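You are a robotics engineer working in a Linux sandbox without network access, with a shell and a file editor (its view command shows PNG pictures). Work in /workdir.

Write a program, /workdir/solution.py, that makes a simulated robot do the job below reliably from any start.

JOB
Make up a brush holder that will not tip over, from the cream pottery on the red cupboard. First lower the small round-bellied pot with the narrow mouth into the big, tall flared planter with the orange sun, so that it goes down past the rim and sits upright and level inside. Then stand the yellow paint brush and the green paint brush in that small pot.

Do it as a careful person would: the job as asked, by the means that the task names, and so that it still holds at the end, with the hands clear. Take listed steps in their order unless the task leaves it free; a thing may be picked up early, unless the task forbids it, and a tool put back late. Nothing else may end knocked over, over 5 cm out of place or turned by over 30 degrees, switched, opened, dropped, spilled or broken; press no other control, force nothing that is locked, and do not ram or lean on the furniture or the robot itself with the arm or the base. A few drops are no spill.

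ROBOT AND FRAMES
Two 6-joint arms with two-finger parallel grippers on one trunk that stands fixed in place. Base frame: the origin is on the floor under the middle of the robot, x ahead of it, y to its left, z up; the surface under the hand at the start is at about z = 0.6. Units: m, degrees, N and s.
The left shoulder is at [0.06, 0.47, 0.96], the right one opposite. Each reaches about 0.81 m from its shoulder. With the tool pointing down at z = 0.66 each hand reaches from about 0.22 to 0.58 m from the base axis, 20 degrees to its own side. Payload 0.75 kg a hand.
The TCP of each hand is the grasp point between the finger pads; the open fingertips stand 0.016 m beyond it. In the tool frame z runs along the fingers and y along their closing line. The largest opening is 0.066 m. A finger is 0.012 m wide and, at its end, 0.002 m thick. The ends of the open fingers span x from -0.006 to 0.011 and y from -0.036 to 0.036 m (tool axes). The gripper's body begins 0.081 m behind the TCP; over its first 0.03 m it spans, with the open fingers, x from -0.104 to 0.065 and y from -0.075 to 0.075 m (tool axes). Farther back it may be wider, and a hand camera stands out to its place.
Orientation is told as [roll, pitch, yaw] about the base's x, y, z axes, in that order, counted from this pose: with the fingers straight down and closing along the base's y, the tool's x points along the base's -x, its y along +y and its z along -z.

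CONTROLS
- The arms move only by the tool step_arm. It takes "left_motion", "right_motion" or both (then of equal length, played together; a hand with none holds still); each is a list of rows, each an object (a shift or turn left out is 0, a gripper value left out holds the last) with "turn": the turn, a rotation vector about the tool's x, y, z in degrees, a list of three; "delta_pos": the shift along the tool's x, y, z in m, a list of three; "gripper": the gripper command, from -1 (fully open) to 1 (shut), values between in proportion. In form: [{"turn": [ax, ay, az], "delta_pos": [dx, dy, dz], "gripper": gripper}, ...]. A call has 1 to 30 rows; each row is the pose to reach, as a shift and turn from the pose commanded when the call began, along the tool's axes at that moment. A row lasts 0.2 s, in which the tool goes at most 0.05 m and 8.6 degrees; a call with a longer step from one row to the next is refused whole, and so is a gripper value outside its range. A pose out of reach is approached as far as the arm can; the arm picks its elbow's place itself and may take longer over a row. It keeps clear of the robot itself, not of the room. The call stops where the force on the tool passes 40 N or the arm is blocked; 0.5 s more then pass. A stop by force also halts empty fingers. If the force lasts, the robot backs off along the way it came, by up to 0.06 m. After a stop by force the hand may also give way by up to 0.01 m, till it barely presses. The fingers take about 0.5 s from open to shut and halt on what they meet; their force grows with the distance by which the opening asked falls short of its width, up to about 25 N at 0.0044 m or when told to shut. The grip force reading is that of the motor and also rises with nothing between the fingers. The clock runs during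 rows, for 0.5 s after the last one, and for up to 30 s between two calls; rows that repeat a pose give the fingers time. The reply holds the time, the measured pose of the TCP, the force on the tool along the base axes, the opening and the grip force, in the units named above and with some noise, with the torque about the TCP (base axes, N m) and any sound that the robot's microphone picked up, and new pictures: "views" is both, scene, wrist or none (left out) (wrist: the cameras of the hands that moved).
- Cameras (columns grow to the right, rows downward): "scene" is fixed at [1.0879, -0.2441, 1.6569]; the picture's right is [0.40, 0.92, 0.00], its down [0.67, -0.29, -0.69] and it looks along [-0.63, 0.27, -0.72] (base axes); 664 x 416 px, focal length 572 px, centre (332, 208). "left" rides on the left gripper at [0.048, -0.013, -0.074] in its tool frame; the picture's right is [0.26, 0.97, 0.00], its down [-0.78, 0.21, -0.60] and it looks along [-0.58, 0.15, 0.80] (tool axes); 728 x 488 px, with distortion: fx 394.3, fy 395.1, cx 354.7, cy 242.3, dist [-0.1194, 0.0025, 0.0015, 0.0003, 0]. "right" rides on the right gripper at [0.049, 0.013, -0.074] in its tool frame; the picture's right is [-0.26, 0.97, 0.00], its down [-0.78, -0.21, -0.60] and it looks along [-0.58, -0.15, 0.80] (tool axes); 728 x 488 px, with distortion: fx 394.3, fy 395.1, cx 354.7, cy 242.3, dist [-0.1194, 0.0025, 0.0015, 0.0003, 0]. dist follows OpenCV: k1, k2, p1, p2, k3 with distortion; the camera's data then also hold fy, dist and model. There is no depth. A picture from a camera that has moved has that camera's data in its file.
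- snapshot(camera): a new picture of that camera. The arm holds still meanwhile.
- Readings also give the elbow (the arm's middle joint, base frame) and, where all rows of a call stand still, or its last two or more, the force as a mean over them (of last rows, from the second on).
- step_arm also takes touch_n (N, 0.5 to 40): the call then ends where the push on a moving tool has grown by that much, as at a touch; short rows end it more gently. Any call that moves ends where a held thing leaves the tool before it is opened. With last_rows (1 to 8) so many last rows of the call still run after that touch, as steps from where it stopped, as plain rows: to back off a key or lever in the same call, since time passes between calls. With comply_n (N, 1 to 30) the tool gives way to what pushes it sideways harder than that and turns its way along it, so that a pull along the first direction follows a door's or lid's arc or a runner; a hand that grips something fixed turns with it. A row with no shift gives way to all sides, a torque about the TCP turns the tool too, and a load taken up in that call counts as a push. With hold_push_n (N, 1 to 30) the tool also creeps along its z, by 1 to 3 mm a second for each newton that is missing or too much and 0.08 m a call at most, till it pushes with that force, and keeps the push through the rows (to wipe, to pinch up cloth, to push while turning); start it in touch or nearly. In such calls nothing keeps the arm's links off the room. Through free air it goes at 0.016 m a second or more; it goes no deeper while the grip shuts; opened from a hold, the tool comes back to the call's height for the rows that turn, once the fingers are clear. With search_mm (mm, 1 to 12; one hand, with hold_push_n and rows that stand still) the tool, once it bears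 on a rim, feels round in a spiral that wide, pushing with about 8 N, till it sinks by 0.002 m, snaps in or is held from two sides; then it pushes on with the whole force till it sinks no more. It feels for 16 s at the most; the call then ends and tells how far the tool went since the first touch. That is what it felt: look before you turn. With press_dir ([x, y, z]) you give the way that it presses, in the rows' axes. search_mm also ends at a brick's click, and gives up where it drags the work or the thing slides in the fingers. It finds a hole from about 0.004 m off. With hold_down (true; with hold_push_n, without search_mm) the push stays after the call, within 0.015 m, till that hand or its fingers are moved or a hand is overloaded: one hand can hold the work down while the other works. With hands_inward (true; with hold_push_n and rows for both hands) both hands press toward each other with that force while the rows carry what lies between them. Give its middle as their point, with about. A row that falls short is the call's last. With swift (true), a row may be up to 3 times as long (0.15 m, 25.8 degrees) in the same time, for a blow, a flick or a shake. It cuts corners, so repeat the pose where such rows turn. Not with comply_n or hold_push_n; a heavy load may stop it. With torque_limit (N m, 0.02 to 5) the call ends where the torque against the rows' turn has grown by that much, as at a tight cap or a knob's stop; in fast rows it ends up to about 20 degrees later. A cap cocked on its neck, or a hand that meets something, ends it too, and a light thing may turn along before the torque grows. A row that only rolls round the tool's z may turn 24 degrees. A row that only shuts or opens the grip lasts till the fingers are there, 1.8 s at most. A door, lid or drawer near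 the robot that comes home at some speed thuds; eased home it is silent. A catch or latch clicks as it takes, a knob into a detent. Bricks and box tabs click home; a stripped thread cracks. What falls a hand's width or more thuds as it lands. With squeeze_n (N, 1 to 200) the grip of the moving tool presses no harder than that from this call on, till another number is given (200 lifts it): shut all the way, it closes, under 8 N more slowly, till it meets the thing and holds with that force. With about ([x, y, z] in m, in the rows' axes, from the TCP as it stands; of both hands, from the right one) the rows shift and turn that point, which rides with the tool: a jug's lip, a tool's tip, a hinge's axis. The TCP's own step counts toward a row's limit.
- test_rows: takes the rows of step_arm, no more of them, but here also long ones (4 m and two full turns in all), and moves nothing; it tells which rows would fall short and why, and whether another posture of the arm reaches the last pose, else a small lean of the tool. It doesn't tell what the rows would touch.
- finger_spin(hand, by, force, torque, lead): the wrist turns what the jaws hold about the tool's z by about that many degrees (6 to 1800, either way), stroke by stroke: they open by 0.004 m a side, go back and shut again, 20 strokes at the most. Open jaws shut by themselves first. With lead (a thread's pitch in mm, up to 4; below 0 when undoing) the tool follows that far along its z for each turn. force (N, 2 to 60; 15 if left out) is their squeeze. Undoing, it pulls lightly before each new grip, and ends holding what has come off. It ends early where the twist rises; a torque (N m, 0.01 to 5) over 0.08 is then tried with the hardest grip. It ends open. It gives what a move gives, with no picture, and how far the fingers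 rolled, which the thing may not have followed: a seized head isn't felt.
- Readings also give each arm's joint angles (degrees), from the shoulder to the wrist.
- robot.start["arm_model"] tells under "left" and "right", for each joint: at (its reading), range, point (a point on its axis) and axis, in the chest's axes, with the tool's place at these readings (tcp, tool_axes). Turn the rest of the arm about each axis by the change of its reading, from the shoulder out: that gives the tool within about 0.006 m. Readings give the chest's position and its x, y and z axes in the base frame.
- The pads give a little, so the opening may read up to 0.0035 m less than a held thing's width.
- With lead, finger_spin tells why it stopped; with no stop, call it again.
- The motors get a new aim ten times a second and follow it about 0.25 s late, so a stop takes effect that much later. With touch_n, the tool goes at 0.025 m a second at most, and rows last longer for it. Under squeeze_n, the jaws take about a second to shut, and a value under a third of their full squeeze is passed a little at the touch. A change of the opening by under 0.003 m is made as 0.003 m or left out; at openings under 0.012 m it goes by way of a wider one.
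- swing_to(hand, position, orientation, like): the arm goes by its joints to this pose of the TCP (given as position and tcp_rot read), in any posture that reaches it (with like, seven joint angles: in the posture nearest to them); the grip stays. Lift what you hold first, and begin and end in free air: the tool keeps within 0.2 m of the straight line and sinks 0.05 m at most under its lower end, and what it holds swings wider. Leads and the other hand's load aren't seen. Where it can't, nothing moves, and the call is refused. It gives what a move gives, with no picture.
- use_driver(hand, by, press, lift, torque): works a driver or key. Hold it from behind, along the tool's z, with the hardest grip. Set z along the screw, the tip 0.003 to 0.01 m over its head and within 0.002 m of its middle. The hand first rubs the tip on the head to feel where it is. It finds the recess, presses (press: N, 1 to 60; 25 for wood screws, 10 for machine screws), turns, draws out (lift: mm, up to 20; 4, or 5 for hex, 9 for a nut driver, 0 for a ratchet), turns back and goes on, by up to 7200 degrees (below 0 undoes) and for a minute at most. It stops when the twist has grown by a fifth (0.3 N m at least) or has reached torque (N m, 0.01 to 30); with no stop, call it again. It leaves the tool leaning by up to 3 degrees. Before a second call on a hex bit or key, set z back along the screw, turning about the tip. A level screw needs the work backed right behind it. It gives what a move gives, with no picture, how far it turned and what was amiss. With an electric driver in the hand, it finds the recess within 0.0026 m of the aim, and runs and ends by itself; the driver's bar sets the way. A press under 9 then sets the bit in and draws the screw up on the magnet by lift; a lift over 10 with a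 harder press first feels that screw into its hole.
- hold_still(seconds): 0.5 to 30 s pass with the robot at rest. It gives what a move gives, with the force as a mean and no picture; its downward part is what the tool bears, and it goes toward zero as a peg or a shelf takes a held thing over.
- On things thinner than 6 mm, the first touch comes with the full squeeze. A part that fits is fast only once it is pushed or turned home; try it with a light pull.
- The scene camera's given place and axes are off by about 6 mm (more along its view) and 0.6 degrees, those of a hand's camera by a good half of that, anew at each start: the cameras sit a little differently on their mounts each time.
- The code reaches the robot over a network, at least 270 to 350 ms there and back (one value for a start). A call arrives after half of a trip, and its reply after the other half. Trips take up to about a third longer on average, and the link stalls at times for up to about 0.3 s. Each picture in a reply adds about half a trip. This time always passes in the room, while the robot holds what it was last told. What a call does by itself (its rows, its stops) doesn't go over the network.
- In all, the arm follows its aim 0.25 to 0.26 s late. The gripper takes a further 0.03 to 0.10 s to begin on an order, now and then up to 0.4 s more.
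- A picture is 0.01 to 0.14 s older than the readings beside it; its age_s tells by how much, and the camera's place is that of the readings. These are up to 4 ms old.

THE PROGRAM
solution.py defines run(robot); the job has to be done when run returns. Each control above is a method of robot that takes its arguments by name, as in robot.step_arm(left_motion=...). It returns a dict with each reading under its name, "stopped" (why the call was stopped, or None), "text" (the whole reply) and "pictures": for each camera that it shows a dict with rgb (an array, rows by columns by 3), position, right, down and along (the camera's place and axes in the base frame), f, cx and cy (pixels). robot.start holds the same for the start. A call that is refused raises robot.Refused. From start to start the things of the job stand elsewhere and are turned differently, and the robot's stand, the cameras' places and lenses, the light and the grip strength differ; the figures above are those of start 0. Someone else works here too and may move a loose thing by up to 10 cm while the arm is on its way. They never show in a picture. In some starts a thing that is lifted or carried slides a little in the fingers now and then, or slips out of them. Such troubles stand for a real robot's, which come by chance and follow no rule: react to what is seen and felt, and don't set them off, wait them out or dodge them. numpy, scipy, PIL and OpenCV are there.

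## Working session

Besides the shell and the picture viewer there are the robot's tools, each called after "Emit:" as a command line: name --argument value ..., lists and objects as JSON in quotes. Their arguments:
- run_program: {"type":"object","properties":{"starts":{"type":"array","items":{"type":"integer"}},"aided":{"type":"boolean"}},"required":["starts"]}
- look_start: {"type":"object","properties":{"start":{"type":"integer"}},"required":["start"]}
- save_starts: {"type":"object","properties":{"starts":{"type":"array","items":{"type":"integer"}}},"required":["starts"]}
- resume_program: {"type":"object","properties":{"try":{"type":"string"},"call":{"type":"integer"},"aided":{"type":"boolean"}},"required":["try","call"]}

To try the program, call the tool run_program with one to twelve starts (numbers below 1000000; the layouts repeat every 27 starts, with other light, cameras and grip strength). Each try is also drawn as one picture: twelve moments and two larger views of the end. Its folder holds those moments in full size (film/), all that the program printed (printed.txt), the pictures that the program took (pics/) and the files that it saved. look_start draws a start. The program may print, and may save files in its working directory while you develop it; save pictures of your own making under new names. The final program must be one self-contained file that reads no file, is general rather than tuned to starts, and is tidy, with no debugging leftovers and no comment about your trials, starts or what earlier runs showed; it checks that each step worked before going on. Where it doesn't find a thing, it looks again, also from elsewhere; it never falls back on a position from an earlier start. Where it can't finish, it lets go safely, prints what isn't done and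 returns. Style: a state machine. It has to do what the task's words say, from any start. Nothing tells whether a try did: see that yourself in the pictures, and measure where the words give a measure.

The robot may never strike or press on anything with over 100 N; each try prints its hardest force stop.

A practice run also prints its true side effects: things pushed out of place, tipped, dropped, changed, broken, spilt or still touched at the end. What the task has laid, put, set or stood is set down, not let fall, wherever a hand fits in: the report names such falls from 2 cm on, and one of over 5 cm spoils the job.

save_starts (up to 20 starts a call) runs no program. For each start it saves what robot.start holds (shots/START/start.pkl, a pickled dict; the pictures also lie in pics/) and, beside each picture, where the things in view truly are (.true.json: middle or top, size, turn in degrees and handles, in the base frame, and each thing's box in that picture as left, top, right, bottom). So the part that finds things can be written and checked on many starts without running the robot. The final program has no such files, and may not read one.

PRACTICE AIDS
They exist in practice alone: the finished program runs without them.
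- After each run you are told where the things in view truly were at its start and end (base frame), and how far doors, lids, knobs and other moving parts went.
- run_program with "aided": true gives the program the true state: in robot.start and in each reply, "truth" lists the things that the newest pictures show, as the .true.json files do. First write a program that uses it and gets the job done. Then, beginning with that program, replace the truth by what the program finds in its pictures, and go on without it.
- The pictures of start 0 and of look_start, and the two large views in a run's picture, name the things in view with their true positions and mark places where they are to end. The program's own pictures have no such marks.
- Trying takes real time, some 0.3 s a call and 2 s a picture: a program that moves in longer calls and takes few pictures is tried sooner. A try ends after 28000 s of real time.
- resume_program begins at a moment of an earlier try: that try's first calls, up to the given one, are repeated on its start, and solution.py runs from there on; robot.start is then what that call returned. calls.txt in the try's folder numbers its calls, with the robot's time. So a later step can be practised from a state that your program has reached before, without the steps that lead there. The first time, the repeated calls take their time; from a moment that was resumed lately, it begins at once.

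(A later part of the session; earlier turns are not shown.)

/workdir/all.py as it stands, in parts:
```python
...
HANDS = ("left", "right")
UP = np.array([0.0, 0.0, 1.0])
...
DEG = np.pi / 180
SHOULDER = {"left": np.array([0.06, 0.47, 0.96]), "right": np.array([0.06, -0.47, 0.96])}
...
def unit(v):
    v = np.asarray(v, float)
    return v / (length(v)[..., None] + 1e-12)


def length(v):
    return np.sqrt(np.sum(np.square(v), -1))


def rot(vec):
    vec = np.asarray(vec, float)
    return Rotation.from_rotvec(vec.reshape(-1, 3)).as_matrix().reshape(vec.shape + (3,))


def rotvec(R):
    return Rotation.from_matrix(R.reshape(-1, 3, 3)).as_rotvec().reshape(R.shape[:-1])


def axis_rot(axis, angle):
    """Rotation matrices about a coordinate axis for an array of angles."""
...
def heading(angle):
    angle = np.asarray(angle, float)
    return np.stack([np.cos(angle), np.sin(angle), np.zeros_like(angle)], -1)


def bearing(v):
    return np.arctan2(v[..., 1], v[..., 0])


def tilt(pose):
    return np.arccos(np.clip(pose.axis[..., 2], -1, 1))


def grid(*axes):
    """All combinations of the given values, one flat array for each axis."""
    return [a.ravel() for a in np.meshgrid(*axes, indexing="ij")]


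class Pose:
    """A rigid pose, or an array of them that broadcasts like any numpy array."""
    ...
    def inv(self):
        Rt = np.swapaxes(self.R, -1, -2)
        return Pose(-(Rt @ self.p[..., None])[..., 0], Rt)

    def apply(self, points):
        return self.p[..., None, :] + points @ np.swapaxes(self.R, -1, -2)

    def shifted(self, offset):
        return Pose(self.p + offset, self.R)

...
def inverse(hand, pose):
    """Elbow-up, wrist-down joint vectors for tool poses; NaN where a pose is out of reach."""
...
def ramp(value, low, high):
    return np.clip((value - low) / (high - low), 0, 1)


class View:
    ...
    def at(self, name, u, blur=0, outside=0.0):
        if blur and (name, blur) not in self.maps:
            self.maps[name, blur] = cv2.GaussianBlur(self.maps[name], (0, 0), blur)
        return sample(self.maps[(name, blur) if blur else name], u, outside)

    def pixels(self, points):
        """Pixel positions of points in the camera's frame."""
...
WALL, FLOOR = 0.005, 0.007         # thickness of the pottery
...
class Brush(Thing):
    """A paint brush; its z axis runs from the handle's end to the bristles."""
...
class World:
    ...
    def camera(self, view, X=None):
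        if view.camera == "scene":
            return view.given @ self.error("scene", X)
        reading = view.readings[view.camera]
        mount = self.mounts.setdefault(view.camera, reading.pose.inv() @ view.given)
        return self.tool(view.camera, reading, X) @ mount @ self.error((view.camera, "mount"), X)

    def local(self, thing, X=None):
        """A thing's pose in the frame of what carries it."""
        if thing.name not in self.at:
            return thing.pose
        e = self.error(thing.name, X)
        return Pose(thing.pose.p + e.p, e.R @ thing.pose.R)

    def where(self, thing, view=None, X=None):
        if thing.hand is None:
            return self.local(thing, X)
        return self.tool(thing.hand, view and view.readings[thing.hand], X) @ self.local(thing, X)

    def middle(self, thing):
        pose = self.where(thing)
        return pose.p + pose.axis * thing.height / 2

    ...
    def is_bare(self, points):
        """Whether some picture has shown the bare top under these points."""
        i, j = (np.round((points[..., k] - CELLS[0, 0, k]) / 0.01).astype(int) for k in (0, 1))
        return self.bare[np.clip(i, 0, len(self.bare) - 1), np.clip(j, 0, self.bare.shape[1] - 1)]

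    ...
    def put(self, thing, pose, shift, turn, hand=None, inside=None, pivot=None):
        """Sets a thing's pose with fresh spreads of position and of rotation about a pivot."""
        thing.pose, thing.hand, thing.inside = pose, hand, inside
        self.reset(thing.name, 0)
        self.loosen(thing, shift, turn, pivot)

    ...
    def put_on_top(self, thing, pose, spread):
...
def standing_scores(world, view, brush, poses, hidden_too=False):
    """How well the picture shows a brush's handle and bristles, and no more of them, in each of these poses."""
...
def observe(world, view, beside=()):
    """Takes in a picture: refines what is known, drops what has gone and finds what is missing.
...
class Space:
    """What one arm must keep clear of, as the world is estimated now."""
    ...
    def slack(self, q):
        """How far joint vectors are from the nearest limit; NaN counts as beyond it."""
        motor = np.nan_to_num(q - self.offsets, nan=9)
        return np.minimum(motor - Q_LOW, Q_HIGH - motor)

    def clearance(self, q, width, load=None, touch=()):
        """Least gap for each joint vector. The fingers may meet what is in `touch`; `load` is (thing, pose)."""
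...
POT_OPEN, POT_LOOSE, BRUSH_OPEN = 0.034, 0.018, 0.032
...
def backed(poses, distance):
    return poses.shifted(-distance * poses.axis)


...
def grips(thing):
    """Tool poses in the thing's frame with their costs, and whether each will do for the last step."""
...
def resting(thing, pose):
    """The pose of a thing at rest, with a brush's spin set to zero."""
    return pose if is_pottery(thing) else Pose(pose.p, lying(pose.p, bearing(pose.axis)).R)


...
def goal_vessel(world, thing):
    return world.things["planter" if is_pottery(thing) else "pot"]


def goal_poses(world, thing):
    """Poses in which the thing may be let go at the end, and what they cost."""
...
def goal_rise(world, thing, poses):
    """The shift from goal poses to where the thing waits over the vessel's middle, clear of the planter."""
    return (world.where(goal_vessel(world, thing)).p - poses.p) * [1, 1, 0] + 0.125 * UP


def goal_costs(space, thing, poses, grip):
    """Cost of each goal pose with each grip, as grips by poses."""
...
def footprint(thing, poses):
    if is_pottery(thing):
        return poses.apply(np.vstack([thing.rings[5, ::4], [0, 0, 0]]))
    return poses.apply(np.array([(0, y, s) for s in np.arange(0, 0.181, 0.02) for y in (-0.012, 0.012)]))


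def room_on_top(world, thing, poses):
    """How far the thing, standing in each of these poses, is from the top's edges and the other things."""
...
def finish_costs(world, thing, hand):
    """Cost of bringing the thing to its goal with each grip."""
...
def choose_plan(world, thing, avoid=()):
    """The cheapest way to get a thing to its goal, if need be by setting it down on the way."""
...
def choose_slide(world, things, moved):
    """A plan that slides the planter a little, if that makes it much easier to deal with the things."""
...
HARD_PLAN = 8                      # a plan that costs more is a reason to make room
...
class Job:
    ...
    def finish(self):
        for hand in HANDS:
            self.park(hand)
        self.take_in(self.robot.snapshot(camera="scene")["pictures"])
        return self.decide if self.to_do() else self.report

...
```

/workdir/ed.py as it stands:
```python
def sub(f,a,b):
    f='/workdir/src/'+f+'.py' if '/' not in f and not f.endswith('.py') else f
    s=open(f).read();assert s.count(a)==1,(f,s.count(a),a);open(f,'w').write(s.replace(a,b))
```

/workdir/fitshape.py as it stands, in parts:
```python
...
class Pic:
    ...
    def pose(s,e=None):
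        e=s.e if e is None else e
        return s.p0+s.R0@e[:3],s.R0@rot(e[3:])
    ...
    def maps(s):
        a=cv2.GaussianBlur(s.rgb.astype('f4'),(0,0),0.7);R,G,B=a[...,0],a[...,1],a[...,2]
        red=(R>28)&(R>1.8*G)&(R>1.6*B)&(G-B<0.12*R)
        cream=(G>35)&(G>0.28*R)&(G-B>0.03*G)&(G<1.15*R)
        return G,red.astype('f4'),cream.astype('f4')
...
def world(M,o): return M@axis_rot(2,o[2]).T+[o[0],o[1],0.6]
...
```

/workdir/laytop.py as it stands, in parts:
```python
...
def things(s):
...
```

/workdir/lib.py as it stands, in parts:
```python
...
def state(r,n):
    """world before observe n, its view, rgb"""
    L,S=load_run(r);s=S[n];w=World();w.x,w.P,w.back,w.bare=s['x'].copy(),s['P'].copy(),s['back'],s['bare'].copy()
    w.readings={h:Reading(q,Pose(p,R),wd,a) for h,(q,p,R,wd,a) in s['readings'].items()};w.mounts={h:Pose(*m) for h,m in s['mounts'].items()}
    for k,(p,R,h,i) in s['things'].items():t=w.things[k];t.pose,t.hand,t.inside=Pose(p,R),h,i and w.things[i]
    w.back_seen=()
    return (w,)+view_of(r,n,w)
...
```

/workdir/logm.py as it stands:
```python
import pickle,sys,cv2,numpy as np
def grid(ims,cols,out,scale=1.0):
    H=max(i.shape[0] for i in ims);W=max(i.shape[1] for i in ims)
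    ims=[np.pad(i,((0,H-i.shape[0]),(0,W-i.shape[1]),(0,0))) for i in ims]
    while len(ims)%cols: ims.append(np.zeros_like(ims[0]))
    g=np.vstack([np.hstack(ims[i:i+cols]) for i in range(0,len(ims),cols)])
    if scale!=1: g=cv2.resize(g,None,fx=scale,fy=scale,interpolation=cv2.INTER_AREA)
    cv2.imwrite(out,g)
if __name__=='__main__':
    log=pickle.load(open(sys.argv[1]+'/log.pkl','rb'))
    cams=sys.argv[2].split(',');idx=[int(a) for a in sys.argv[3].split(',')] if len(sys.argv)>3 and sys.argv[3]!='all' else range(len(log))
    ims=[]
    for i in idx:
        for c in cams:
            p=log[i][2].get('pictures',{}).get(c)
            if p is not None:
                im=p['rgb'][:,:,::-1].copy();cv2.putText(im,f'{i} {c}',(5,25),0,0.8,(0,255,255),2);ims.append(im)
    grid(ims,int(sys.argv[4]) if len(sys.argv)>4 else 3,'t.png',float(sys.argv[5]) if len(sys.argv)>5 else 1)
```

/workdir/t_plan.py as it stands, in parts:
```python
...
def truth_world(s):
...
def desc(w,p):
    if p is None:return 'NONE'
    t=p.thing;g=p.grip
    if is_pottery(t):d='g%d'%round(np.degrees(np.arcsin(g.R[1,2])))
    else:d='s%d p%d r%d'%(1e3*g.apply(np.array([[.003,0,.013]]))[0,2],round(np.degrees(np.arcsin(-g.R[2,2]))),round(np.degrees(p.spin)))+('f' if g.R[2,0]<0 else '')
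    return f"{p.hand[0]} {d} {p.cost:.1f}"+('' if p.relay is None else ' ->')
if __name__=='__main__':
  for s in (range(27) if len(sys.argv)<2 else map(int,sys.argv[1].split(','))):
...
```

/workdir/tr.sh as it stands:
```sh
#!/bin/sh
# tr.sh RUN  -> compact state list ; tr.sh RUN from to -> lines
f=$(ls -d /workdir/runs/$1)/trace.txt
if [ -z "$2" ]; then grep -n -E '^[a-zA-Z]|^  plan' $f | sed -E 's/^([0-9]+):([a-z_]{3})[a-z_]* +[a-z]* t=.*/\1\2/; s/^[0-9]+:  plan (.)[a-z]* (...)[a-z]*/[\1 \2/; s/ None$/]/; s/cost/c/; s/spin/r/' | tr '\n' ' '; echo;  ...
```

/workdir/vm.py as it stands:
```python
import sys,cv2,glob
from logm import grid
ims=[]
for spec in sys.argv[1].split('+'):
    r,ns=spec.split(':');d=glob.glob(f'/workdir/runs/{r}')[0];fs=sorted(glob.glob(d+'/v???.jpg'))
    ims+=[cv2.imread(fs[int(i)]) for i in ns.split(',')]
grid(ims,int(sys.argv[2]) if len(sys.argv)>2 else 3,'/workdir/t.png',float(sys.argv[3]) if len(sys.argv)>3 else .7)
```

```bash
cd /workdir && cat > t_goal.py <<'EOF'
from lib import *
w,v,rgb=state('013_start32',11)
pot=w.things['pot'];hand='right'
print('held',w.local(pot).p, np.degrees(rotvec(w.local(pot).R)))
print('joint offs',np.degrees(w.x[w.at[hand,'joints']]))
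space=Space(w,hand,other_arm=False)
poses,c=goal_poses(w,pot)
grip,gc,_=grips(pot)
def rep(g,name):
    tools=poses@g; rise=goal_rise(w,pot,poses)
    out=[]
    for T,wd in((tools,POT_LOOSE),(tools.shifted(rise),.006),(backed(tools,.03),POT_LOOSE)):
        q=inverse(hand,T); sl=space.slack(q); cl=space.clearance(np.nan_to_num(q),wd)
        out.append((sl,cl))
    ok=np.min([o[0].min(1) for o in out],0)
    print(name)
    for i in np.argsort(-ok)[:8]:
        print('  ',i*10,[ (np.degrees(o[0][i].min()).round(1),int(o[0][i].argmin()),(1e3*o[1][i]).round(1)) for o in out])
rep(w.local(pot).inv(),'held')
for i in range(len(gc)):
    c=goal_costs(Space(w,hand,pot,other_arm=False),pot,poses,grip[i:i+1])[0]
    print(i,round(np.degrees(np.arcsin(grip[i].R[1,2]))),gc[i].round(2),c.min().round(2),np.isfinite(c).sum(), c.argmin()*10)
print('left',finish_costs(w,pot,'left'))
rep(grip[int(np.argmin(finish_costs(w,pot,hand)+gc))],'nominal')
EOF
python3 t_goal.py | sed 's/np.float64//g'
```

```text
held [-0.02  -0.053  0.063] [ 35.888 157.57   26.013]
joint offs [ 1.071 -0.016  0.89  -4.595 -0.204  2.721]
held
   280 [((4.2), 1, (-1.3)), ((14.5), 5, (65.7)), ((10.3), 1, (12.6))]
   250 [((4.2), 1, (-1.3)), ((3.7), 5, (65.7)), ((9.7), 1, (12.6))]
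   240 [((3.1), 1, (-1.3)), ((15.2), 5, (65.7)), ((8.4), 1, (12.6))]
   290 [((3.1), 1, (-1.3)), ((17.7), 1, (65.7)), ((9.4), 1, (12.6))]
   230 [((1.5), 1, (-1.3)), ((16.1), 1, (65.7)), ((6.4), 1, (12.6))]
   300 [((1.5), 1, (-1.3)), ((16.0), 1, (64.0)), ((7.9), 1, (12.6))]
   220 [((-0.8), 1, (-1.3)), ((13.8), 1, (65.7)), ((3.8), 1, (12.6))]
   310 [((-0.8), 1, (-1.3)), ((13.7), 1, (51.1)), ((5.7), 1, (12.6))]
0 -28 1.25 inf 0 0
1 28 1.25 inf 0 0
2 -21 0.71 2.93 8 120
3 21 0.71 2.93 8 340
4 -14 0.31 3.62 4 110
5 14 0.31 3.62 4 350
6 -7 0.08 inf 0 0
7 7 0.08 inf 0 0
8 0 0.0 inf 0 0
9 0 0.0 inf 0 0
10 7 0.08 inf 0 0
11 -7 0.08 inf 0 0
12 14 0.31 3.63 2 350
13 -14 0.31 3.65 2 100
14 21 0.71 2.92 5 350
15 -21 0.71 3.02 6 100
16 28 1.25 inf 0 0
17 -28 1.25 inf 0 0
left [  inf   inf 2.899 2.898 3.557 3.555   inf   inf   inf   inf   inf   inf 3.589 3.597 2.902 2.892   inf   inf]
nominal
   350 [((4.0), 1, (0.8)), ((18.9), 1, (65.7)), ((10.3), 1, (15.2))]
   0 [((3.1), 1, (0.8)), ((18.0), 1, (65.7)), ((9.5), 1, (15.2))]
   310 [((2.4), 1, (0.8)), ((9.0), 5, (65.7)), ((7.7), 1, (15.2))]
   10 [((1.6), 1, (0.8)), ((16.4), 1, (65.7)), ((8.1), 1, (15.2))]
   300 [((0.5), 1, (0.8)), ((15.4), 1, (65.7)), ((5.6), 1, (15.2))]
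   20 [((-0.6), 1, (0.8)), ((14.3), 1, (54.9)), ((6.1), 1, (15.2))]
   340 [((0.5), 5, (0.8)), ((6.1), 5, (65.7)), ((-1.2), 5, (15.2))]
   290 [((-2.0), 1, (0.8)), ((12.9), 1, (65.7)), ((2.7), 1, (15.2))]
```

```bash
cd /workdir && cp -r src old/src_v3 && cat > e4.py <<'EOF'
from ed import sub
sub('g_plan','''def goal_costs(space, thing, poses, grip):
    """Cost of each goal pose with each grip, as grips by poses."""
''','''def goal_costs(space, thing, poses, grip):
    """Cost of each goal pose with each grip, as grips by poses. Plans keep a margin that a held thing may use up."""
    spare = 0.003 * (thing.hand is not None)
''')
sub('g_plan','''(backed(tools, 0.03), POT_LOOSE, None, ())], least=-0.001)''','''(backed(tools, 0.03), POT_LOOSE, None, ())], least=-0.001 - spare)''')
sub('g_plan','''                        (backed(tools, 0.06), BRUSH_OPEN, None, ())])
''','''                        (backed(tools, 0.06), BRUSH_OPEN, None, ())], least=0.002 - spare)
''')
EOF
python3 e4.py; cat ed.py; cat > t_syn.py <<'EOF'
"""planner on layouts in which one thing has been moved by up to 10 cm"""
from t_plan import *
def solve(w):
    out=[];moved=np.zeros(3);ok=True
    for n in('pot','yellow','green'):
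        t=w.things[n];o=[]
        for k in range(4):
            p=choose_plan(w,t)
            if p is None or p.cost>HARD_PLAN:
                p2=choose_slide(w,[t]+[w.things[m] for m in('yellow','green') if m!=n and not w.things[m].inside],moved)
                if p2:
                    p=p2;d=p.relay.p-w.where(p.thing).p;moved=moved+d;o.append('SLIDE%s'%(np.round(1e3*d[:2])))
                    for x in w.things.values():
                        if x.inside:x.pose=x.pose.shifted(d)
            o.append(desc(w,p))
            if p is None or p.relay is None:break
            w.put_on_top(p.thing,p.relay,.002)
        if p is None or p.relay is not None: ok=False
        goals,c=goal_poses(w,t)
        if p is not None: c=goal_costs(Space(w,p.hand,without=t,other_arm=False),t,goals,p.grip[None])[0]+c
        G=goals[c.argmin()]
        if n!='pot':G=Pose(G.p,rot(5*DEG*unit(np.cross(UP,G.axis)))@G.R)
        w.put(t,G,[0,0,0],[0,0,0],None,goal_vessel(w,t));out.append(n[0].upper()+': '+' '.join(o))
    return ok,' | '.join(out)
def moved_world(seed):
    rng=np.random.default_rng(seed);s=seed%27;w=truth_world(s)
    n=('pot','planter','yellow','green')[seed//27%4];t=w.things[n];P=w.where(t)
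    for k in range(200):
        d=rng.uniform(.05,.10)*heading(rng.uniform(0,6.3));Q=P.shifted(d)
        if room_on_top(w,t,Q[None])[0]>.005 and w.is_bare(footprint(t,Q[None])).mean()>.5:break
    w.put_on_top(t,Q,.002);return w,s,n,d
if __name__=='__main__':
  for seed in range(*map(int,sys.argv[1].split(':'))):
    w,s,n,d=moved_world(seed);m=w.middle(w.things[n]);t0=time.time()
    ok,txt=solve(w)
    print(seed,'OK ' if ok else 'BAD',s,n,np.round(1e3*d[:2]),'at',np.round(1e3*m[:2]),'D%.0f'%(1e3*min(length((m-SHOULDER[h])[:2]) for h in HANDS)),txt,'%.0fs'%(time.time()-t0),flush=True)
EOF
(OMP_NUM_THREADS=1 OPENBLAS_NUM_THREADS=1 python3 t_syn.py 0:108:2 > syn0.txt 2>&1 &) ; OMP_NUM_THREADS=1 OPENBLAS_NUM_THREADS=1 timeout 570 python3 t_syn.py 1:108:2 > syn1.txt 2>&1; cat syn0.txt syn1.txt | sort -n | awk '{print $2}' | sort | uniq -c;  cat syn0.txt syn1.txt | sort -n | grep -v ' OK '
```

```text
def sub(f,a,b):
    f='/workdir/src/'+f+'.py' if '/' not in f and not f.endswith('.py') else f
    s=open(f).read();assert s.count(a)==1,(f,s.count(a),a);open(f,'w').write(s.replace(a,b))
    106 OK
```

```bash
cd /workdir && sleep 20; cat syn0.txt syn1.txt | sort -n | wc -l; cat syn0.txt syn1.txt | sort -n | grep -E 'SLIDE|[0-9][0-9]\.[0-9] |BAD| [89]\.[0-9]' | cut -c1-260
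```

```text
108
8 OK  8 pot [-73.  59.] at [400. -51.] D539 P: l g21 5.0 | Y: r s140 p25 r10 1.6 | G: r s140 p5 r27 9.1 -> l s140 p15 r0 1.0 5s
12 OK  12 pot [25. 54.] at [509. 104.] D580 P: l g7 3.0 | Y: r s140 p25 r10 2.0 | G: SLIDE[-18. -31.] l g7 4.7 -> l s79 p-25 r-10 6.9 -> l s140 p15 r-19 2.8 8s
14 OK  14 pot [80. 34.] at [571. 165.] D595 P: l g-14 3.2 | Y: r s141 p35 r0 2.2 | G: SLIDE[-18. -31.] l g7 3.9 -> l s140 p5 r0 4.9 7s
20 OK  20 pot [-62.  15.] at [ 339. -193.] D393 P: SLIDE[-19.  11.] l g0 7.9 -> r g0 6.6 -> l g21 4.1 | Y: r s140 p25 r-10 1.8 | G: r s104 p-15 r0 3.8 -> r s140 p25 r0 0.9 3s
35 OK  8 planter [-65.  17.] at [491.  90.] D575 P: r g0 5.4 -> l g0 2.9 | Y: r s140 p25 r10 1.2 | G: r s140 p5 r27 8.1 7s
43 OK  16 planter [79. 22.] at [444. 227.] D455 P: l g0 2.9 | Y: l s140 p5 r10 1.1 | G: SLIDE[-31.  18.] l g-14 5.7 -> l s122 p15 r0 4.0 7s
62 OK  8 yellow [ -0. -80.] at [ 259. -278.] D276 P: r g0 7.1 -> l g21 4.6 | Y: r s140 p25 r10 1.6 | G: r s140 p5 r27 9.1 -> l s140 p15 r0 1.0 6s
66 OK  12 yellow [ 44. -59.] at [ 410. -104.] D506 P: l g14 3.3 | Y: r s140 p25 r10 2.1 | G: SLIDE[-18. -31.] l g7 4.7 -> l s79 p-25 r-10 6.9 -> l s140 p15 r-19 2.8 7s
68 OK  14 yellow [35. 73.] at [390.  28.] D552 P: l g0 2.9 | Y: r s141 p35 r10 3.4 | G: SLIDE[-18. -31.] l g7 3.9 -> l s140 p5 r0 4.9 8s
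74 OK  20 yellow [ 74. -17.] at [ 311. -151.] D406 P: SLIDE[-19.  11.] l g0 5.4 -> r g0 8.0 -> l g21 4.9 | Y: r s122 p25 r0 0.6 | G: r s140 p5 r-19 3.1 2s
93 OK  12 green [ 86. -35.] at [632. 133.] D664 P: l g14 3.3 | Y: r s140 p25 r10 2.0 | G: l s29 p-25 r10 11.6 -> r s140 p25 r0 0.9 7s
95 OK  14 green [ 31. -61.] at [514. 225.] D515 P: l g0 2.9 | Y: r s141 p35 r0 2.2 | G: l s55 p15 r10 8.3 -> l s140 p15 r0 1.2 7s
101 OK  20 green [15. 97.] at [ 575. -219.] D573 P: SLIDE[-19.  11.] l g0 8.1 -> r g0 6.6 -> l g21 4.1 | Y: r s140 p25 r-10 1.8 | G: r s79 p-15 r-10f 4.8 -> r s140 p25 r0 0.9 3s
```

```bash
cd /workdir && cat > e4.py <<'EOF'
from ed import sub
sub('g_plan','''def choose_plan(world, thing, avoid=()):
    """The cheapest way to get a thing to its goal, if need be by setting it down on the way."""
''','''def choose_plan(world, thing, avoid=(), misfits=()):
    """The cheapest way to get a thing to its goal, if need be by setting it down on the way.

    `misfits` lists plans whose grip turned out not to suit the goal.
    """
''')
sub('g_plan','''    plans = []
    for hand in HANDS:
        total = picks[hand] + finish[hand][:, None]
''','''    for plan in misfits:
        finish[plan.hand] += 2 * (length(grip.R - plan.grip.R).sum(-1) < 0.01)
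    plans = []
    for hand in HANDS:
        total = picks[hand] + finish[hand][:, None]
''')
sub('i_job','''        self.slid = np.zeros(3) ''','''        self.misfits = {thing: [] for thing in self.order}
        self.slid = np.zeros(3) ''')
sub('i_job','''choose_plan(self.world, thing, self.failed[thing])''','''choose_plan(self.world, thing, self.failed[thing], self.misfits[thing])''')
sub('i_job','''            self.plan = self.plan._replace(relay=resting(thing, goal))
''','''            if relay is None:
                self.misfits[thing].append(self.plan)
            self.plan = self.plan._replace(relay=resting(thing, goal))
''')
EOF
python3 e4.py; ./tr.sh 013_start27 | cut -c1-2500; cat t_stand.py; grep -n -E "INJECTED|TRUE" runs/013_start27/trace.txt | awk '{k=$0; sub(/^[0-9]+:/,"",k); if(k!=p) print; p=k}' | tail -22 | cut -c1-200
```

```text
1sur 10dec 15dec [l pot g0 r0 c2.9] 17app 22gra 26lif 31car 34:SETBACK injected drop of pot 35rec 39dec 40exa 52dec 58dec [r pot g21 r300 c6.8 [400.  25. 600.] 60app 65gra 71lif 76car 79:SETBACK injected drop of pot 80rec 84dec 85exa 98dec [l pot g0 r0 c2.9] 100app 105gra 109lif 114car 119low 129rel 132ins 137dec [r yel s141 p25 r0 c0.8] 139app 145gra 150lif 155car 158:SETBACK injected drop of yellow 159rec 163dec [l yel s141 p25 r0 c2.1] 165app 171gra 176lif 181car 184:SETBACK injected drop of yellow 185rec 189dec 190sea 247dec [l gre s80 p-15f r0 c4.2 [305.   77.9 604. ] 249app 255gra 260:SETBACK the green is not between the fingers 261rec 266dec 267sea 272dec [l gre s105 p5 r-19 c6.1 [570.  122.1 604. ] 274app 279gra 285lif 290car 293:SETBACK injected drop of green 294rec 299dec [l pot g14 r340 c4.2] 301app 307gra 312lif 317car 322low 331rel 334ins 339dec [l gre s140 p5 r10 c2.6] 341app 346gra 352lif 357car 360:SETBACK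 injected drop of green 361rec 365dec [l gre s140 p5 r10 c2.8] 367app 372gra 378lif 383car 389low 399rel 401ins 406dec 407fin 
from lib import *
ims=[]
for r in sys.argv[1].split(','):
    L,S=load_run(r)
    for n in range(len(S)-1):
        th=S[n]['things']
        if S[n]['camera']=='scene' and S[n+1]['call']==S[n]['call'] and 'pot' in th and th['pot'][3] and ('yellow' not in th or 'green' not in th) and 'inspect' in open(f'runs/{r}/trace.txt').read().split(f'  v{n} ')[0][-330:]:
            w,v,rgb=state(r,n);observe(w,v);v2,rgb2=view_of(r,n+1,w);t0=time.time();m=observe(w,v2,[v])
            print(r,n,*[show(w,w.things[k])+(' %.2f %.2f'%tuple(standing_scores(w,x,w.things[k],w.where(w.things[k])[None])[0] for x in(v,v2)) if w.things[k].inside else '') for k in('yellow','green')],show(w,w.things['pot']),'%.1fs'%(time.time()-t0))
            ims+=[crop(w,x,overlay(w,x,i),w.things['planter'],px=280) for x,i in((v,rgb),(v2,rgb2))]
montage(ims,6,'t.png',1)
259:     TRUE br[411,190,713]t103y52 br[447,244,604]t0y-55 pla[351,182,656]t0y-136 pot[349,184,648]t0y112
271:     TRUE br[411,190,713]t103y52 br[447,244,604]t0y-55 pot[349,184,648]t0y112
278:     TRUE br[380,168,712]t93y48 br[447,244,604]t0y-55 pla[330,160,656]t0y-138 pot[325,163,648]t0y112
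283:     TRUE br[373,165,722]t85y46 br[447,244,604]t0y-55 pla[330,160,656]t0y-138 pot[325,163,648]t0y112
289:     TRUE br[374,164,717]t90y49 br[444,245,639]t19y-54 pla[330,160,656]t0y-138 pot[325,163,648]t0y112
291:  INJECTED green 29 of 38 [518.4 186.  636.3] t88
298:     TRUE br[374,164,717]t90y49 br[517,173,604]t0y164 pla[330,160,656]t0y-138 pot[325,163,648]t0y112
311:     TRUE br[369,171,710]t97y52 br[517,173,604]t0y164 pla[331,159,656]t0y-137 pot[325,162,648]t0y114
316:     TRUE br[363,186,825]t117y72 br[517,173,604]t0y164 pla[332,160,657]t0y-136 pot[337,168,766]t15y107
321:     TRUE br[373,171,825]t103y63 br[517,173,604]t0y164 pla[332,160,657]t0y-136 pot[331,161,775]t1y99
326:     TRUE br[376,171,763]t103y65 br[517,173,604]t0y164 pla[332,160,657]t0y-136 pot[334,159,712]t1y101
330:     TRUE br[374,172,717]t90y63 br[517,173,604]t0y164 pla[332,160,656]t0y-136 pot[335,158,648]t0y100
338:     TRUE br[375,171,717]t90y63 br[517,173,604]t0y164 pla[333,158,656]t0y-136 pot[336,156,648]t0y100
356:     TRUE br[375,171,717]t90y63 br[512,169,626]t17y162 pla[333,158,656]t0y-136 pot[336,156,648]t0y100
358:  INJECTED green 16 of 23 [329.1 158.  819.4] t32
364:     TRUE br[375,171,717]t90y63 br[528,142,604]t90y164 pla[333,158,656]t0y-136 pot[336,156,648]t0y100
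382:     TRUE br[375,171,717]t90y63 br[528,140,645]t80y164 pla[333,158,656]t0y-136 pot[336,156,648]t0y100
387:     TRUE br[312,139,825]t71y-156 br[375,171,717]t90y63 pla[333,158,656]t0y-136 pot[336,156,648]t0y100
394:     TRUE br[312,139,792]t71y-150 br[375,171,717]t90y63 pla[333,158,656]t0y-136 pot[336,156,648]t0y100
398:     TRUE br[317,144,705]t71y-151 br[375,171,717]t90y63 pla[333,158,656]t0y-136 pot[336,156,648]t0y100
405:     TRUE br[312,140,689]t84y-148 br[375,171,717]t90y63 pla[333,158,656]t0y-136 pot[336,156,648]t0y100
410:     TRUE br[312,140,689]t84y-148 br[375,171,717]t90y63 pot[336,156,648]t0y100
```

```bash
cd /workdir && ./tr.sh 013_start27 176 192 200; ./tr.sh 013_start27 246 284 220
```

```text
lift yellow t=218 w 7.2 33.8
 c89 l err [-2.6 0.7 -3.1] 0.2deg q [-64 63 -18 32 53 -111] F [9.2 -16.6 -14.3] w7.2 
 v56 s pot@[348,183,607]t3 pla[346,185,600] yel*[401,97,640]t89y-145 gre[533,219,603]t90y-57 pot44/48 pla27/49 yel18/18 gre18/18
 v57 l pot@[348,183,607]t3 pla[346,185,600] yel*[400,98,640]t89y-145 gre[533,219,603]t90y-57 pla30/71 yel5/18 gre6/16
 TRUE br[404,93,641]t90y-145 br[540,215,604]t0y-57 pla[351,182,656]t0y-136 pot[350,182,648]t0y112
carry yellow t=221 w 7.2 33.8
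 INJECTED yellow 35 of 39 [381. 172.2 824.4] t22
 c93 l legs3 err [-0.5 -1.3 -2.1] 0.6deg q [-62 43 -14 46 92 83] F [-0.7 0.3 2.6] w0.0 
SETBACK injected drop of yellow
recover yellow t=234 w 0.0 33.8
 v58 s pot@[348,183,607]t3 pla[346,185,600] yel? gre[533,219,603]t90y-57 pot42/48 pla30/49 gre18/18
 v59 l pot@[348,183,606]t3 pla[346,185,600] yel? gre[533,219,603]t90y-57 pot32/48 pla81/140 gre18/18
 TRUE br[411,190,713]t103y52 br[540,215,604]t0y-57 pla[351,182,656]t0y-136 pot[349,184,648]t0y112
decide yellow t=236 w 33.8 33.8
search yellow t=236 w 33.8 33.8
 c96 l err [-2. -0.1 5.2] 0.6deg q [-31 -30 24 1 85 8] F [8.8 -6.8 8.2] w33.8 
 v60 s pot@[349,183,607]t3 pla[346,185,600] yel? gre[533,219,603]t90y-57 pot45/48 pla30/49 gre18/18
 TRUE br[411,190,713]t103y52 br[540,215,604]t0y-57 pot[349,184,648]t0y112
decide yellow t=337 w 66.1 66.1
 plan left green s80 p-15f spin0 cost4.2 [305. 77.9 604. ]
approach green t=337 w 66.1 66.1
 c127 r err [1.6 -0.3 5.2] 0.5deg q [15 -30 23 0 87 1] F [11.6 1.2 6.4] w66.1 
 c128 l legs2 err [-3.3 0.9 -0.9] 0.2deg q [-25 54 -7 -16 29 54] F [-14. 5.8 8.5] w31.9 
 v86 s pot@[348,183,606]t3 pla[346,184,600] yel? gre[533,218,603]t90y-56 pot48/48 pla31/49 gre15/18
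 v87 l pot@[348,183,606]t3 pla[346,184,600] yel? gre[534,217,603]t90y-56 gre12/12
 TRUE br[411,190,713]t103y52 br[540,215,604]t0y-57 pla[351,182,656]t0y-136 pot[349,184,648]t0y112
grasp green t=350 w 31.9 66.1
 c130 l err [2.1 -0.1 -0. ] 0.3deg q [-25 61 -12 -16 27 55] F [-15.2 6.2 10.5] w31.9 
 c131 l err [2.3 0.6 1.1] 0.7deg q [-25 63 -12 -17 25 55] F [-4.6 3.3 6. ] w31.9 
 v88 l pot@[348,183,606]t3 pla[346,184,600] yel? gre?
 TRUE br[411,190,713]t103y52 br[447,244,604]t0y-55 pla[351,182,656]t0y-136 pot[349,184,648]t0y112
SETBACK the green is not between the fingers
recover green t=355 w 31.9 66.1
 c133 l err [-4.7 1.6 -5.4] 1.0deg q [-25 54 -7 -14 30 53] F [15.6 -7.5 -13.7] w31.9 
 v89 s pot@[348,183,606]t3 pla[346,184,600] yel? gre? pot48/48 pla30/49
 v90 l pot@[348,183,606]t3 pla[346,184,600] yel? gre?
 TRUE br[411,190,713]t103y52 br[447,244,604]t0y-55 pla[351,182,656]t0y-136 pot[349,184,648]t0y112
decide green t=360 w 31.9 66.1
search green t=360 w 31.9 66.1
 c135 l legs2 err [-0.1 -0.9 3.8] 1.1deg q [-30 -31 24 0 84 9] F [9.4 -7. 6. ] w31.9 
 v91 s pot@[348,183,607]t3 pla[346,184,600] yel? gre[441,245,604]t90y-55 pot48/48 pla31/49 gre18/18
 v92 l pot@[348,183,606]t3 pla[346,184,600] yel? gre[441,246,604]t90y-55 pot48/48 pla69/85 gre18/18
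 TRUE br[411,190,713]t103y52 br[447,244,604]t0y-55 pot[349,184,648]t0y112
decide green t=367 w 31.9 66.1
 plan left green s105 p5 spin-19 cost6.1 [570. 122.1 604. ]
approach green t=367 w 31.9 66.1
 c138 l legs3 err [3.4 2.5 1.6] 0.6deg q [-25 58 -14 -15 60 -130] F [3.6 1.7 6.1] w31.5 
 v93 s pot@[329,160,606]t10 pla[325,162,600] yel? gre[441,246,604]t90y-55 pot47/48 pla32/49 gre15/18
 v94 l pot@[329,160,606]t10 pla[324,162,600] yel? gre[441,246,604]t90y-55 pla28/84 gre18/18
 TRUE br[380,168,712]t93y48 br[447,244,604]t0y-55 pla[330,160,656]t0y-138 pot[325,163,648]t0y112
grasp green t=380 w 31.9 66.1
 c140 l err [-0.4 -1.9 -1. ] 0.4deg q [-25 64 -18 -16 57 -130] F [-17. 9.1 9.6] w31.9 
 c141 l err [-0.2 -1.4 0.9] 0.1deg q [-25 66 -19 -16 57 -130] F [-17.9 8.3 12.7] w31.5 
 v95 l pot@[329,160,606]t10 pla[324,162,600] yel? gre[441,246,604]t90y-55 pla6/36 gre18/18
 TRUE br[373,165,722]t85y46 br[447,244,604]t0y-55 pla[330,160,656]t0y-138 pot[325,163,648]t0y112
 c143 l err [0.4 -1.4 2.6] 0.2deg q [-25 66 -20 -15 57 -130] F [-19.4 9.1 18.2] w11.4 
```

```bash
cd /workdir && ./tr.sh 013_start27 190 215 150 | grep -E '^ v'; python3 vm.py 013_start27:59,60,65,66,67,68 3 0.7
```

```text
 v60 s pot@[349,183,607]t3 pla[346,185,600] yel? gre[533,219,603]t90y-57 pot45/48 pla30/49 gre18/18
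 v61 l pot@[348,183,606]t3 pla[346,185,600] yel? gre[533,219,603]t90y-57 pot44/48 pla67/84 gre18/18
 v62 s pot@[349,183,606]t3 pla[346,185,600] yel? gre[533,219,603]t90y-57 pot45/48 pla31/49 gre18/18
 v63 r pot@[348,183,606]t3 pla[346,184,600] yel? gre[533,218,603]t90y-57 pot37/43 pla62/83 gre0/18
 v64 s pot@[348,183,606]t3 pla[346,184,600] yel? gre[533,218,603]t90y-57 pot45/48 pla30/49 gre18/18
 v65 l pot@[348,183,606]t3 pla[346,184,600] yel? gre[533,218,603]t90y-57 pot48/48 pla85/121 gre5/18
 v66 s pot@[348,183,606]t3 pla[346,184,600] yel? gre[533,218,603]t90y-57 pot32/48 pla17/49 gre18/18
 v67 l pot@[348,183,606]t3 pla[346,184,600] yel? gre[533,218,603]t90y-57 pot9/21 pla0/46 gre18/18
 v68 s pot@[348,183,606]t3 pla[346,184,600] yel? gre[533,218,603]t90y-57 pot47/48 pla30/49 gre18/18
 v69 r pot@[348,183,606]t3 pla[346,184,600] yel? gre[533,218,603]t90y-57
 v70 s pot@[348,183,606]t3 pla[346,184,600] yel? gre[533,218,603]t90y-57 pot46/48 pla31/49 gre18/18
 v71 l pot@[348,183,606]t3 pla[346,184,600] yel? gre[533,218,603]t90y-57 pot38/48 pla60/140 gre18/18
```

View /workdir/t.png

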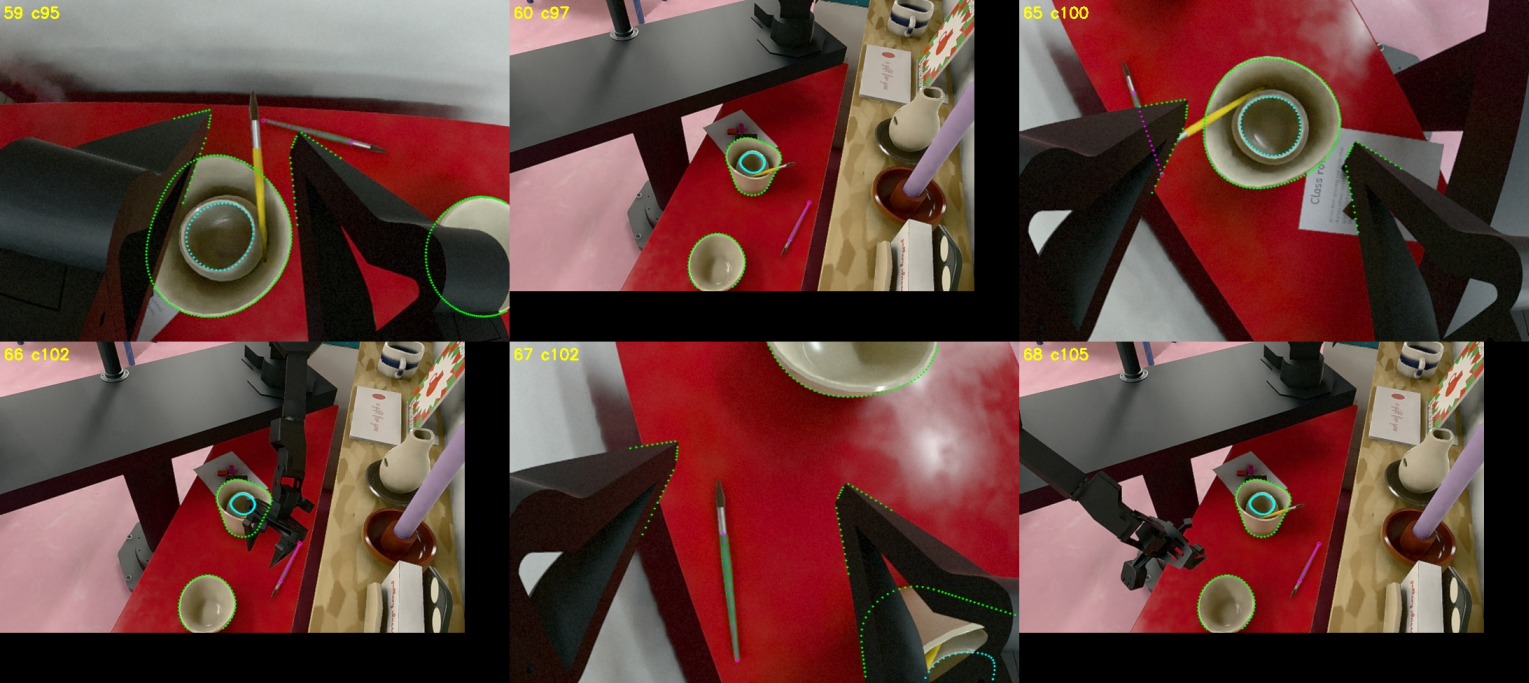

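```bash
cd /workdir && cat > t_astray.py <<'EOF'
from lib import *
def brush_scores(world, view, brush, poses, hidden_too=False):
    return standing_scores(world, view, brush, poses, hidden_too)
def along(foot, axis):
    return Pose(foot, axis_rot(2, bearing(axis)) @ axis_rot(1, np.arccos(np.clip(axis[..., 2],-1,1))))
def astray(world, views, brush, vessel):
    random = world.random
    side = np.arange(-0.15, 0.15, 0.003)
    points = world.where(vessel).p + np.stack(grid(side, side, np.arange(0.003, 0.19, 0.003)), -1)
    votes = 0
    for view in views:
        size = 9 if view.camera == "scene" else 27
        view.maps["ridge"] = cv2.morphologyEx(view.maps[brush.name], cv2.MORPH_TOPHAT, np.ones((size, size), "u1"))
        u = view.pixels(world.camera(view).inv().apply(points))
        votes = votes + ramp(view.at("ridge", u), 0.08, 0.25) * ramp(view.at(brush.name, u), 0.35, 0.55)
    order = np.argsort(-votes)[:400]
    print('   votes',votes[order[[0,50,100,200,399]]])
    a, b = points[random.choice(order, (2, 4000))]
    axis = unit(a - b + 1e-6)
    middle = a + axis * random.uniform(-0.06, 0.06, (4000, 1))
    for spread in (1, 0.6, 0.3, 0.15):
        poses = along(middle - axis * Brush.HANDLE / 2, axis)
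        scores = sum(brush_scores(world, view, brush, poses, True) for view in views)
        best = np.repeat(np.argsort(-scores)[:20], 50)
        slide, noise = random.standard_normal((1000, 1)), random.standard_normal((2, 1000, 3))
        middle, axis = middle[best] + spread * (0.003 * noise[0] + 0.012 * slide * axis[best]), unit(axis[best] + spread * 0.06 * noise[1])
    return poses[scores.argmax()], scores.max()
def standing(world, views, brush):
    pot = world.things["pot"]
    x, y, toward = grid(*[np.arange(-0.032, 0.033, 0.004)] * 2, np.arange(0, 360, 4) * DEG)
    foot = np.c_[x, y, FLOOR + 0.001 + np.maximum(np.hypot(x, y) - 0.026, 0)]
    axis = unit((pot.mouth - Brush.RADIUS) * heading(toward) + pot.height * UP - foot)
    poses = (world.where(pot) @ along(foot, axis))[np.hypot(x, y) < 0.034]
    scores = sum(standing_scores(world, view, brush, poses, hidden_too=True) for view in views)
    poses = poses[np.argsort(-scores)[:200]]
    scores = np.array([standing_scores(world, view, brush, poses) for view in views])
    best = scores.sum(0).argmax()
    return poses[best], scores[:,best]
def test(r,ns,name):
    w,v,_=state(r,ns[-1]+1)
    views=[]
    for n in ns:
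        w2,v2,_=state(r,n);observe(w2,v2);v2.fitted=w2.camera(v2);views.append(v2)
    w.camera=lambda view,X=None:view.fitted
    b=w.things[name];t0=time.time();P,s=astray(w,views,b,w.things['planter'])
    f=lambda P:'%s t%.0f y%.0f'%(np.round(1e3*(P.p+.09*P.axis)),np.degrees(tilt(P)),np.degrees(bearing(P.axis)))
    print(r,ns,name,'free',f(P),np.array([standing_scores(w,v,b,P[None])[0] for v in views]).round(2),'%.1fs'%(time.time()-t0))
    if w.things['pot'].inside:
        P,s=standing(w,views,b);print('      stand',f(P),s.round(2))
if __name__=='__main__':
    for ns in([60,61,63],[64,65,61],[64,65,71],[59,65],[64,65]):test('013_start27',ns,'yellow')
    test('013_start27',[64,65,71],'green')
EOF
python3 t_astray.py; grep -n -E "INJECTED|TRUE" runs/013_start32/trace.txt | awk '{k=$0; sub(/^[0-9]+:/,"",k); if(k!=p) print; p=k}' | tail -8 | cut -c1-200;  ./tr.sh 013_start32 556 590 150 | grep -E '^ v'
```

```text
   votes [3.    3.    3.    2.461 2.   ]
013_start27 [60, 61, 63] yellow free [406. 192. 713.] t52 y51 [0.86 0.84 0.48] 0.4s
      stand [314. 169. 690.] t36 y174 [0.21 0.05 0.  ]
   votes [3.    3.    3.    2.941 2.   ]
013_start27 [64, 65, 61] yellow free [406. 193. 711.] t51 y52 [0.85 0.93 0.84] 0.4s
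      stand [377. 185. 700.] t19 y47 [-0.    0.23  0.15]
   votes [3.    3.    3.    3.    2.072]
013_start27 [64, 65, 71] yellow free [405. 192. 709.] t51 y52 [0.84 0.89 0.84] 0.4s
      stand [374. 172. 692.] t36 y10 [0.13 0.1  0.1 ]
   votes [2. 2. 2. 2. 2.]
013_start27 [59, 65] yellow free [404. 191. 714.] t47 y53 [0.82 0.89] 0.3s
      stand [337. 157. 712.] t9 y146 [0.27 0.09]
   votes [2.    2.    2.    2.    1.252]
013_start27 [64, 65] yellow free [407. 193. 712.] t51 y52 [0.85 0.93] 0.3s
      stand [329. 157. 707.] t18 y171 [0.14 0.18]
   votes [1. 1. 1. 1. 1.]
013_start27 [64, 65, 71] green free [477. 238. 747.] t25 y-92 [0.11 0.   0.91] 0.4s
      stand [309. 185. 695.] t26 y-152 [0.2  0.09 0.  ]
636:     TRUE br[489,-47,714]t76y-20 br[555,0,604]t90y59 pot[467,10,648]t0y40
643:     TRUE br[489,-47,714]t76y-20 br[555,0,604]t90y59 pla[465,8,656]t0y-170 pot[467,10,648]t0y40
651:     TRUE br[491,-46,713]t76y-18 br[555,0,604]t90y59 pla[465,8,656]t0y-170 pot[467,10,648]t0y40
657:     TRUE br[491,-46,713]t76y-18 br[555,0,604]t90y59 pot[468,10,648]t0y40
664:     TRUE br[491,-46,713]t76y-18 br[555,0,604]t90y59 pla[465,8,656]t0y-170 pot[468,10,648]t0y40
709:     TRUE br[491,-46,713]t76y-18 br[555,0,604]t90y59 pot[468,10,648]t0y40
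714:     TRUE br[491,-46,713]t76y-18 br[555,0,604]t90y59 pla[465,8,656]t0y-170 pot[468,10,648]t0y40
720:     TRUE br[491,-46,713]t76y-18 br[555,0,604]t90y59 pot[468,10,648]t0y40
 v171 s pot@[464,5,606]t2 pla[460,2,600] yel[548,-6,604]t90y59 gre? pot48/48 pla61/66 yel2/2
 v172 r pot@[465,5,606]t2 pla[460,2,600] yel[548,-6,604]t90y59 gre? pot29/48 pla43/124 yel0/18
 v173 s pot@[465,5,606]t2 pla[460,2,600] yel[548,-6,604]t90y59 gre? pot48/48 pla62/66 yel2/2
 v174 l pot@[465,5,606]t3 pla[460,2,600] yel[548,-6,604]t90y59 gre? pot7/48 pla12/71 yel5/5
 v175 s pot@[465,5,606]t2 pla[460,2,600] yel[548,-6,604]t90y59 gre? pot48/48 pla61/66 yel2/2
 v176 r pot@[464,5,606]t2 pla[460,2,600] yel[548,-6,604]t90y59 gre? pot17/48 pla33/68 yel2/14
 v177 s pot@[464,5,606]t2 pla[460,2,600] yel[548,-6,604]t90y59 gre? pot48/48 pla55/66 yel2/2
 v178 l pot@[464,5,606]t2 pla[460,2,600] yel[548,-6,604]t90y59 gre? pot48/48 pla97/140
 v179 s pot@[464,5,606]t2 pla[460,2,600] yel[548,-6,604]t90y59 gre? pot48/48 pla61/66 yel2/2
 v180 r pot@[464,5,606]t2 pla[460,2,600] yel[548,-6,604]t90y59 gre? pot48/48 pla75/134 yel4/4
 v181 s pot@[464,5,606]t2 pla[460,2,600] yel[548,-6,604]t90y59 gre? pot48/48 pla61/66 yel2/2
 v182 l pot@[463,5,606]t2 pla[460,2,600] yel[548,-6,604]t90y59 gre? pot22/48 pla29/60
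 v183 s pot@[464,5,606]t2 pla[460,2,600] yel[548,-6,604]t90y59 gre? pot48/48 pla61/66 yel2/2
 v184 l pot@[464,5,606]t2 pla[460,2,600] yel[548,-6,604]t90y59 gre?
 v185 s pot@[463,5,606]t2 pla[460,2,600] yel[548,-6,604]t90y59 gre? pot48/48 pla61/66 yel2/2
 v186 l pot@[463,5,606]t2 pla[460,2,600] yel[548,-6,604]t90y59 gre?
```

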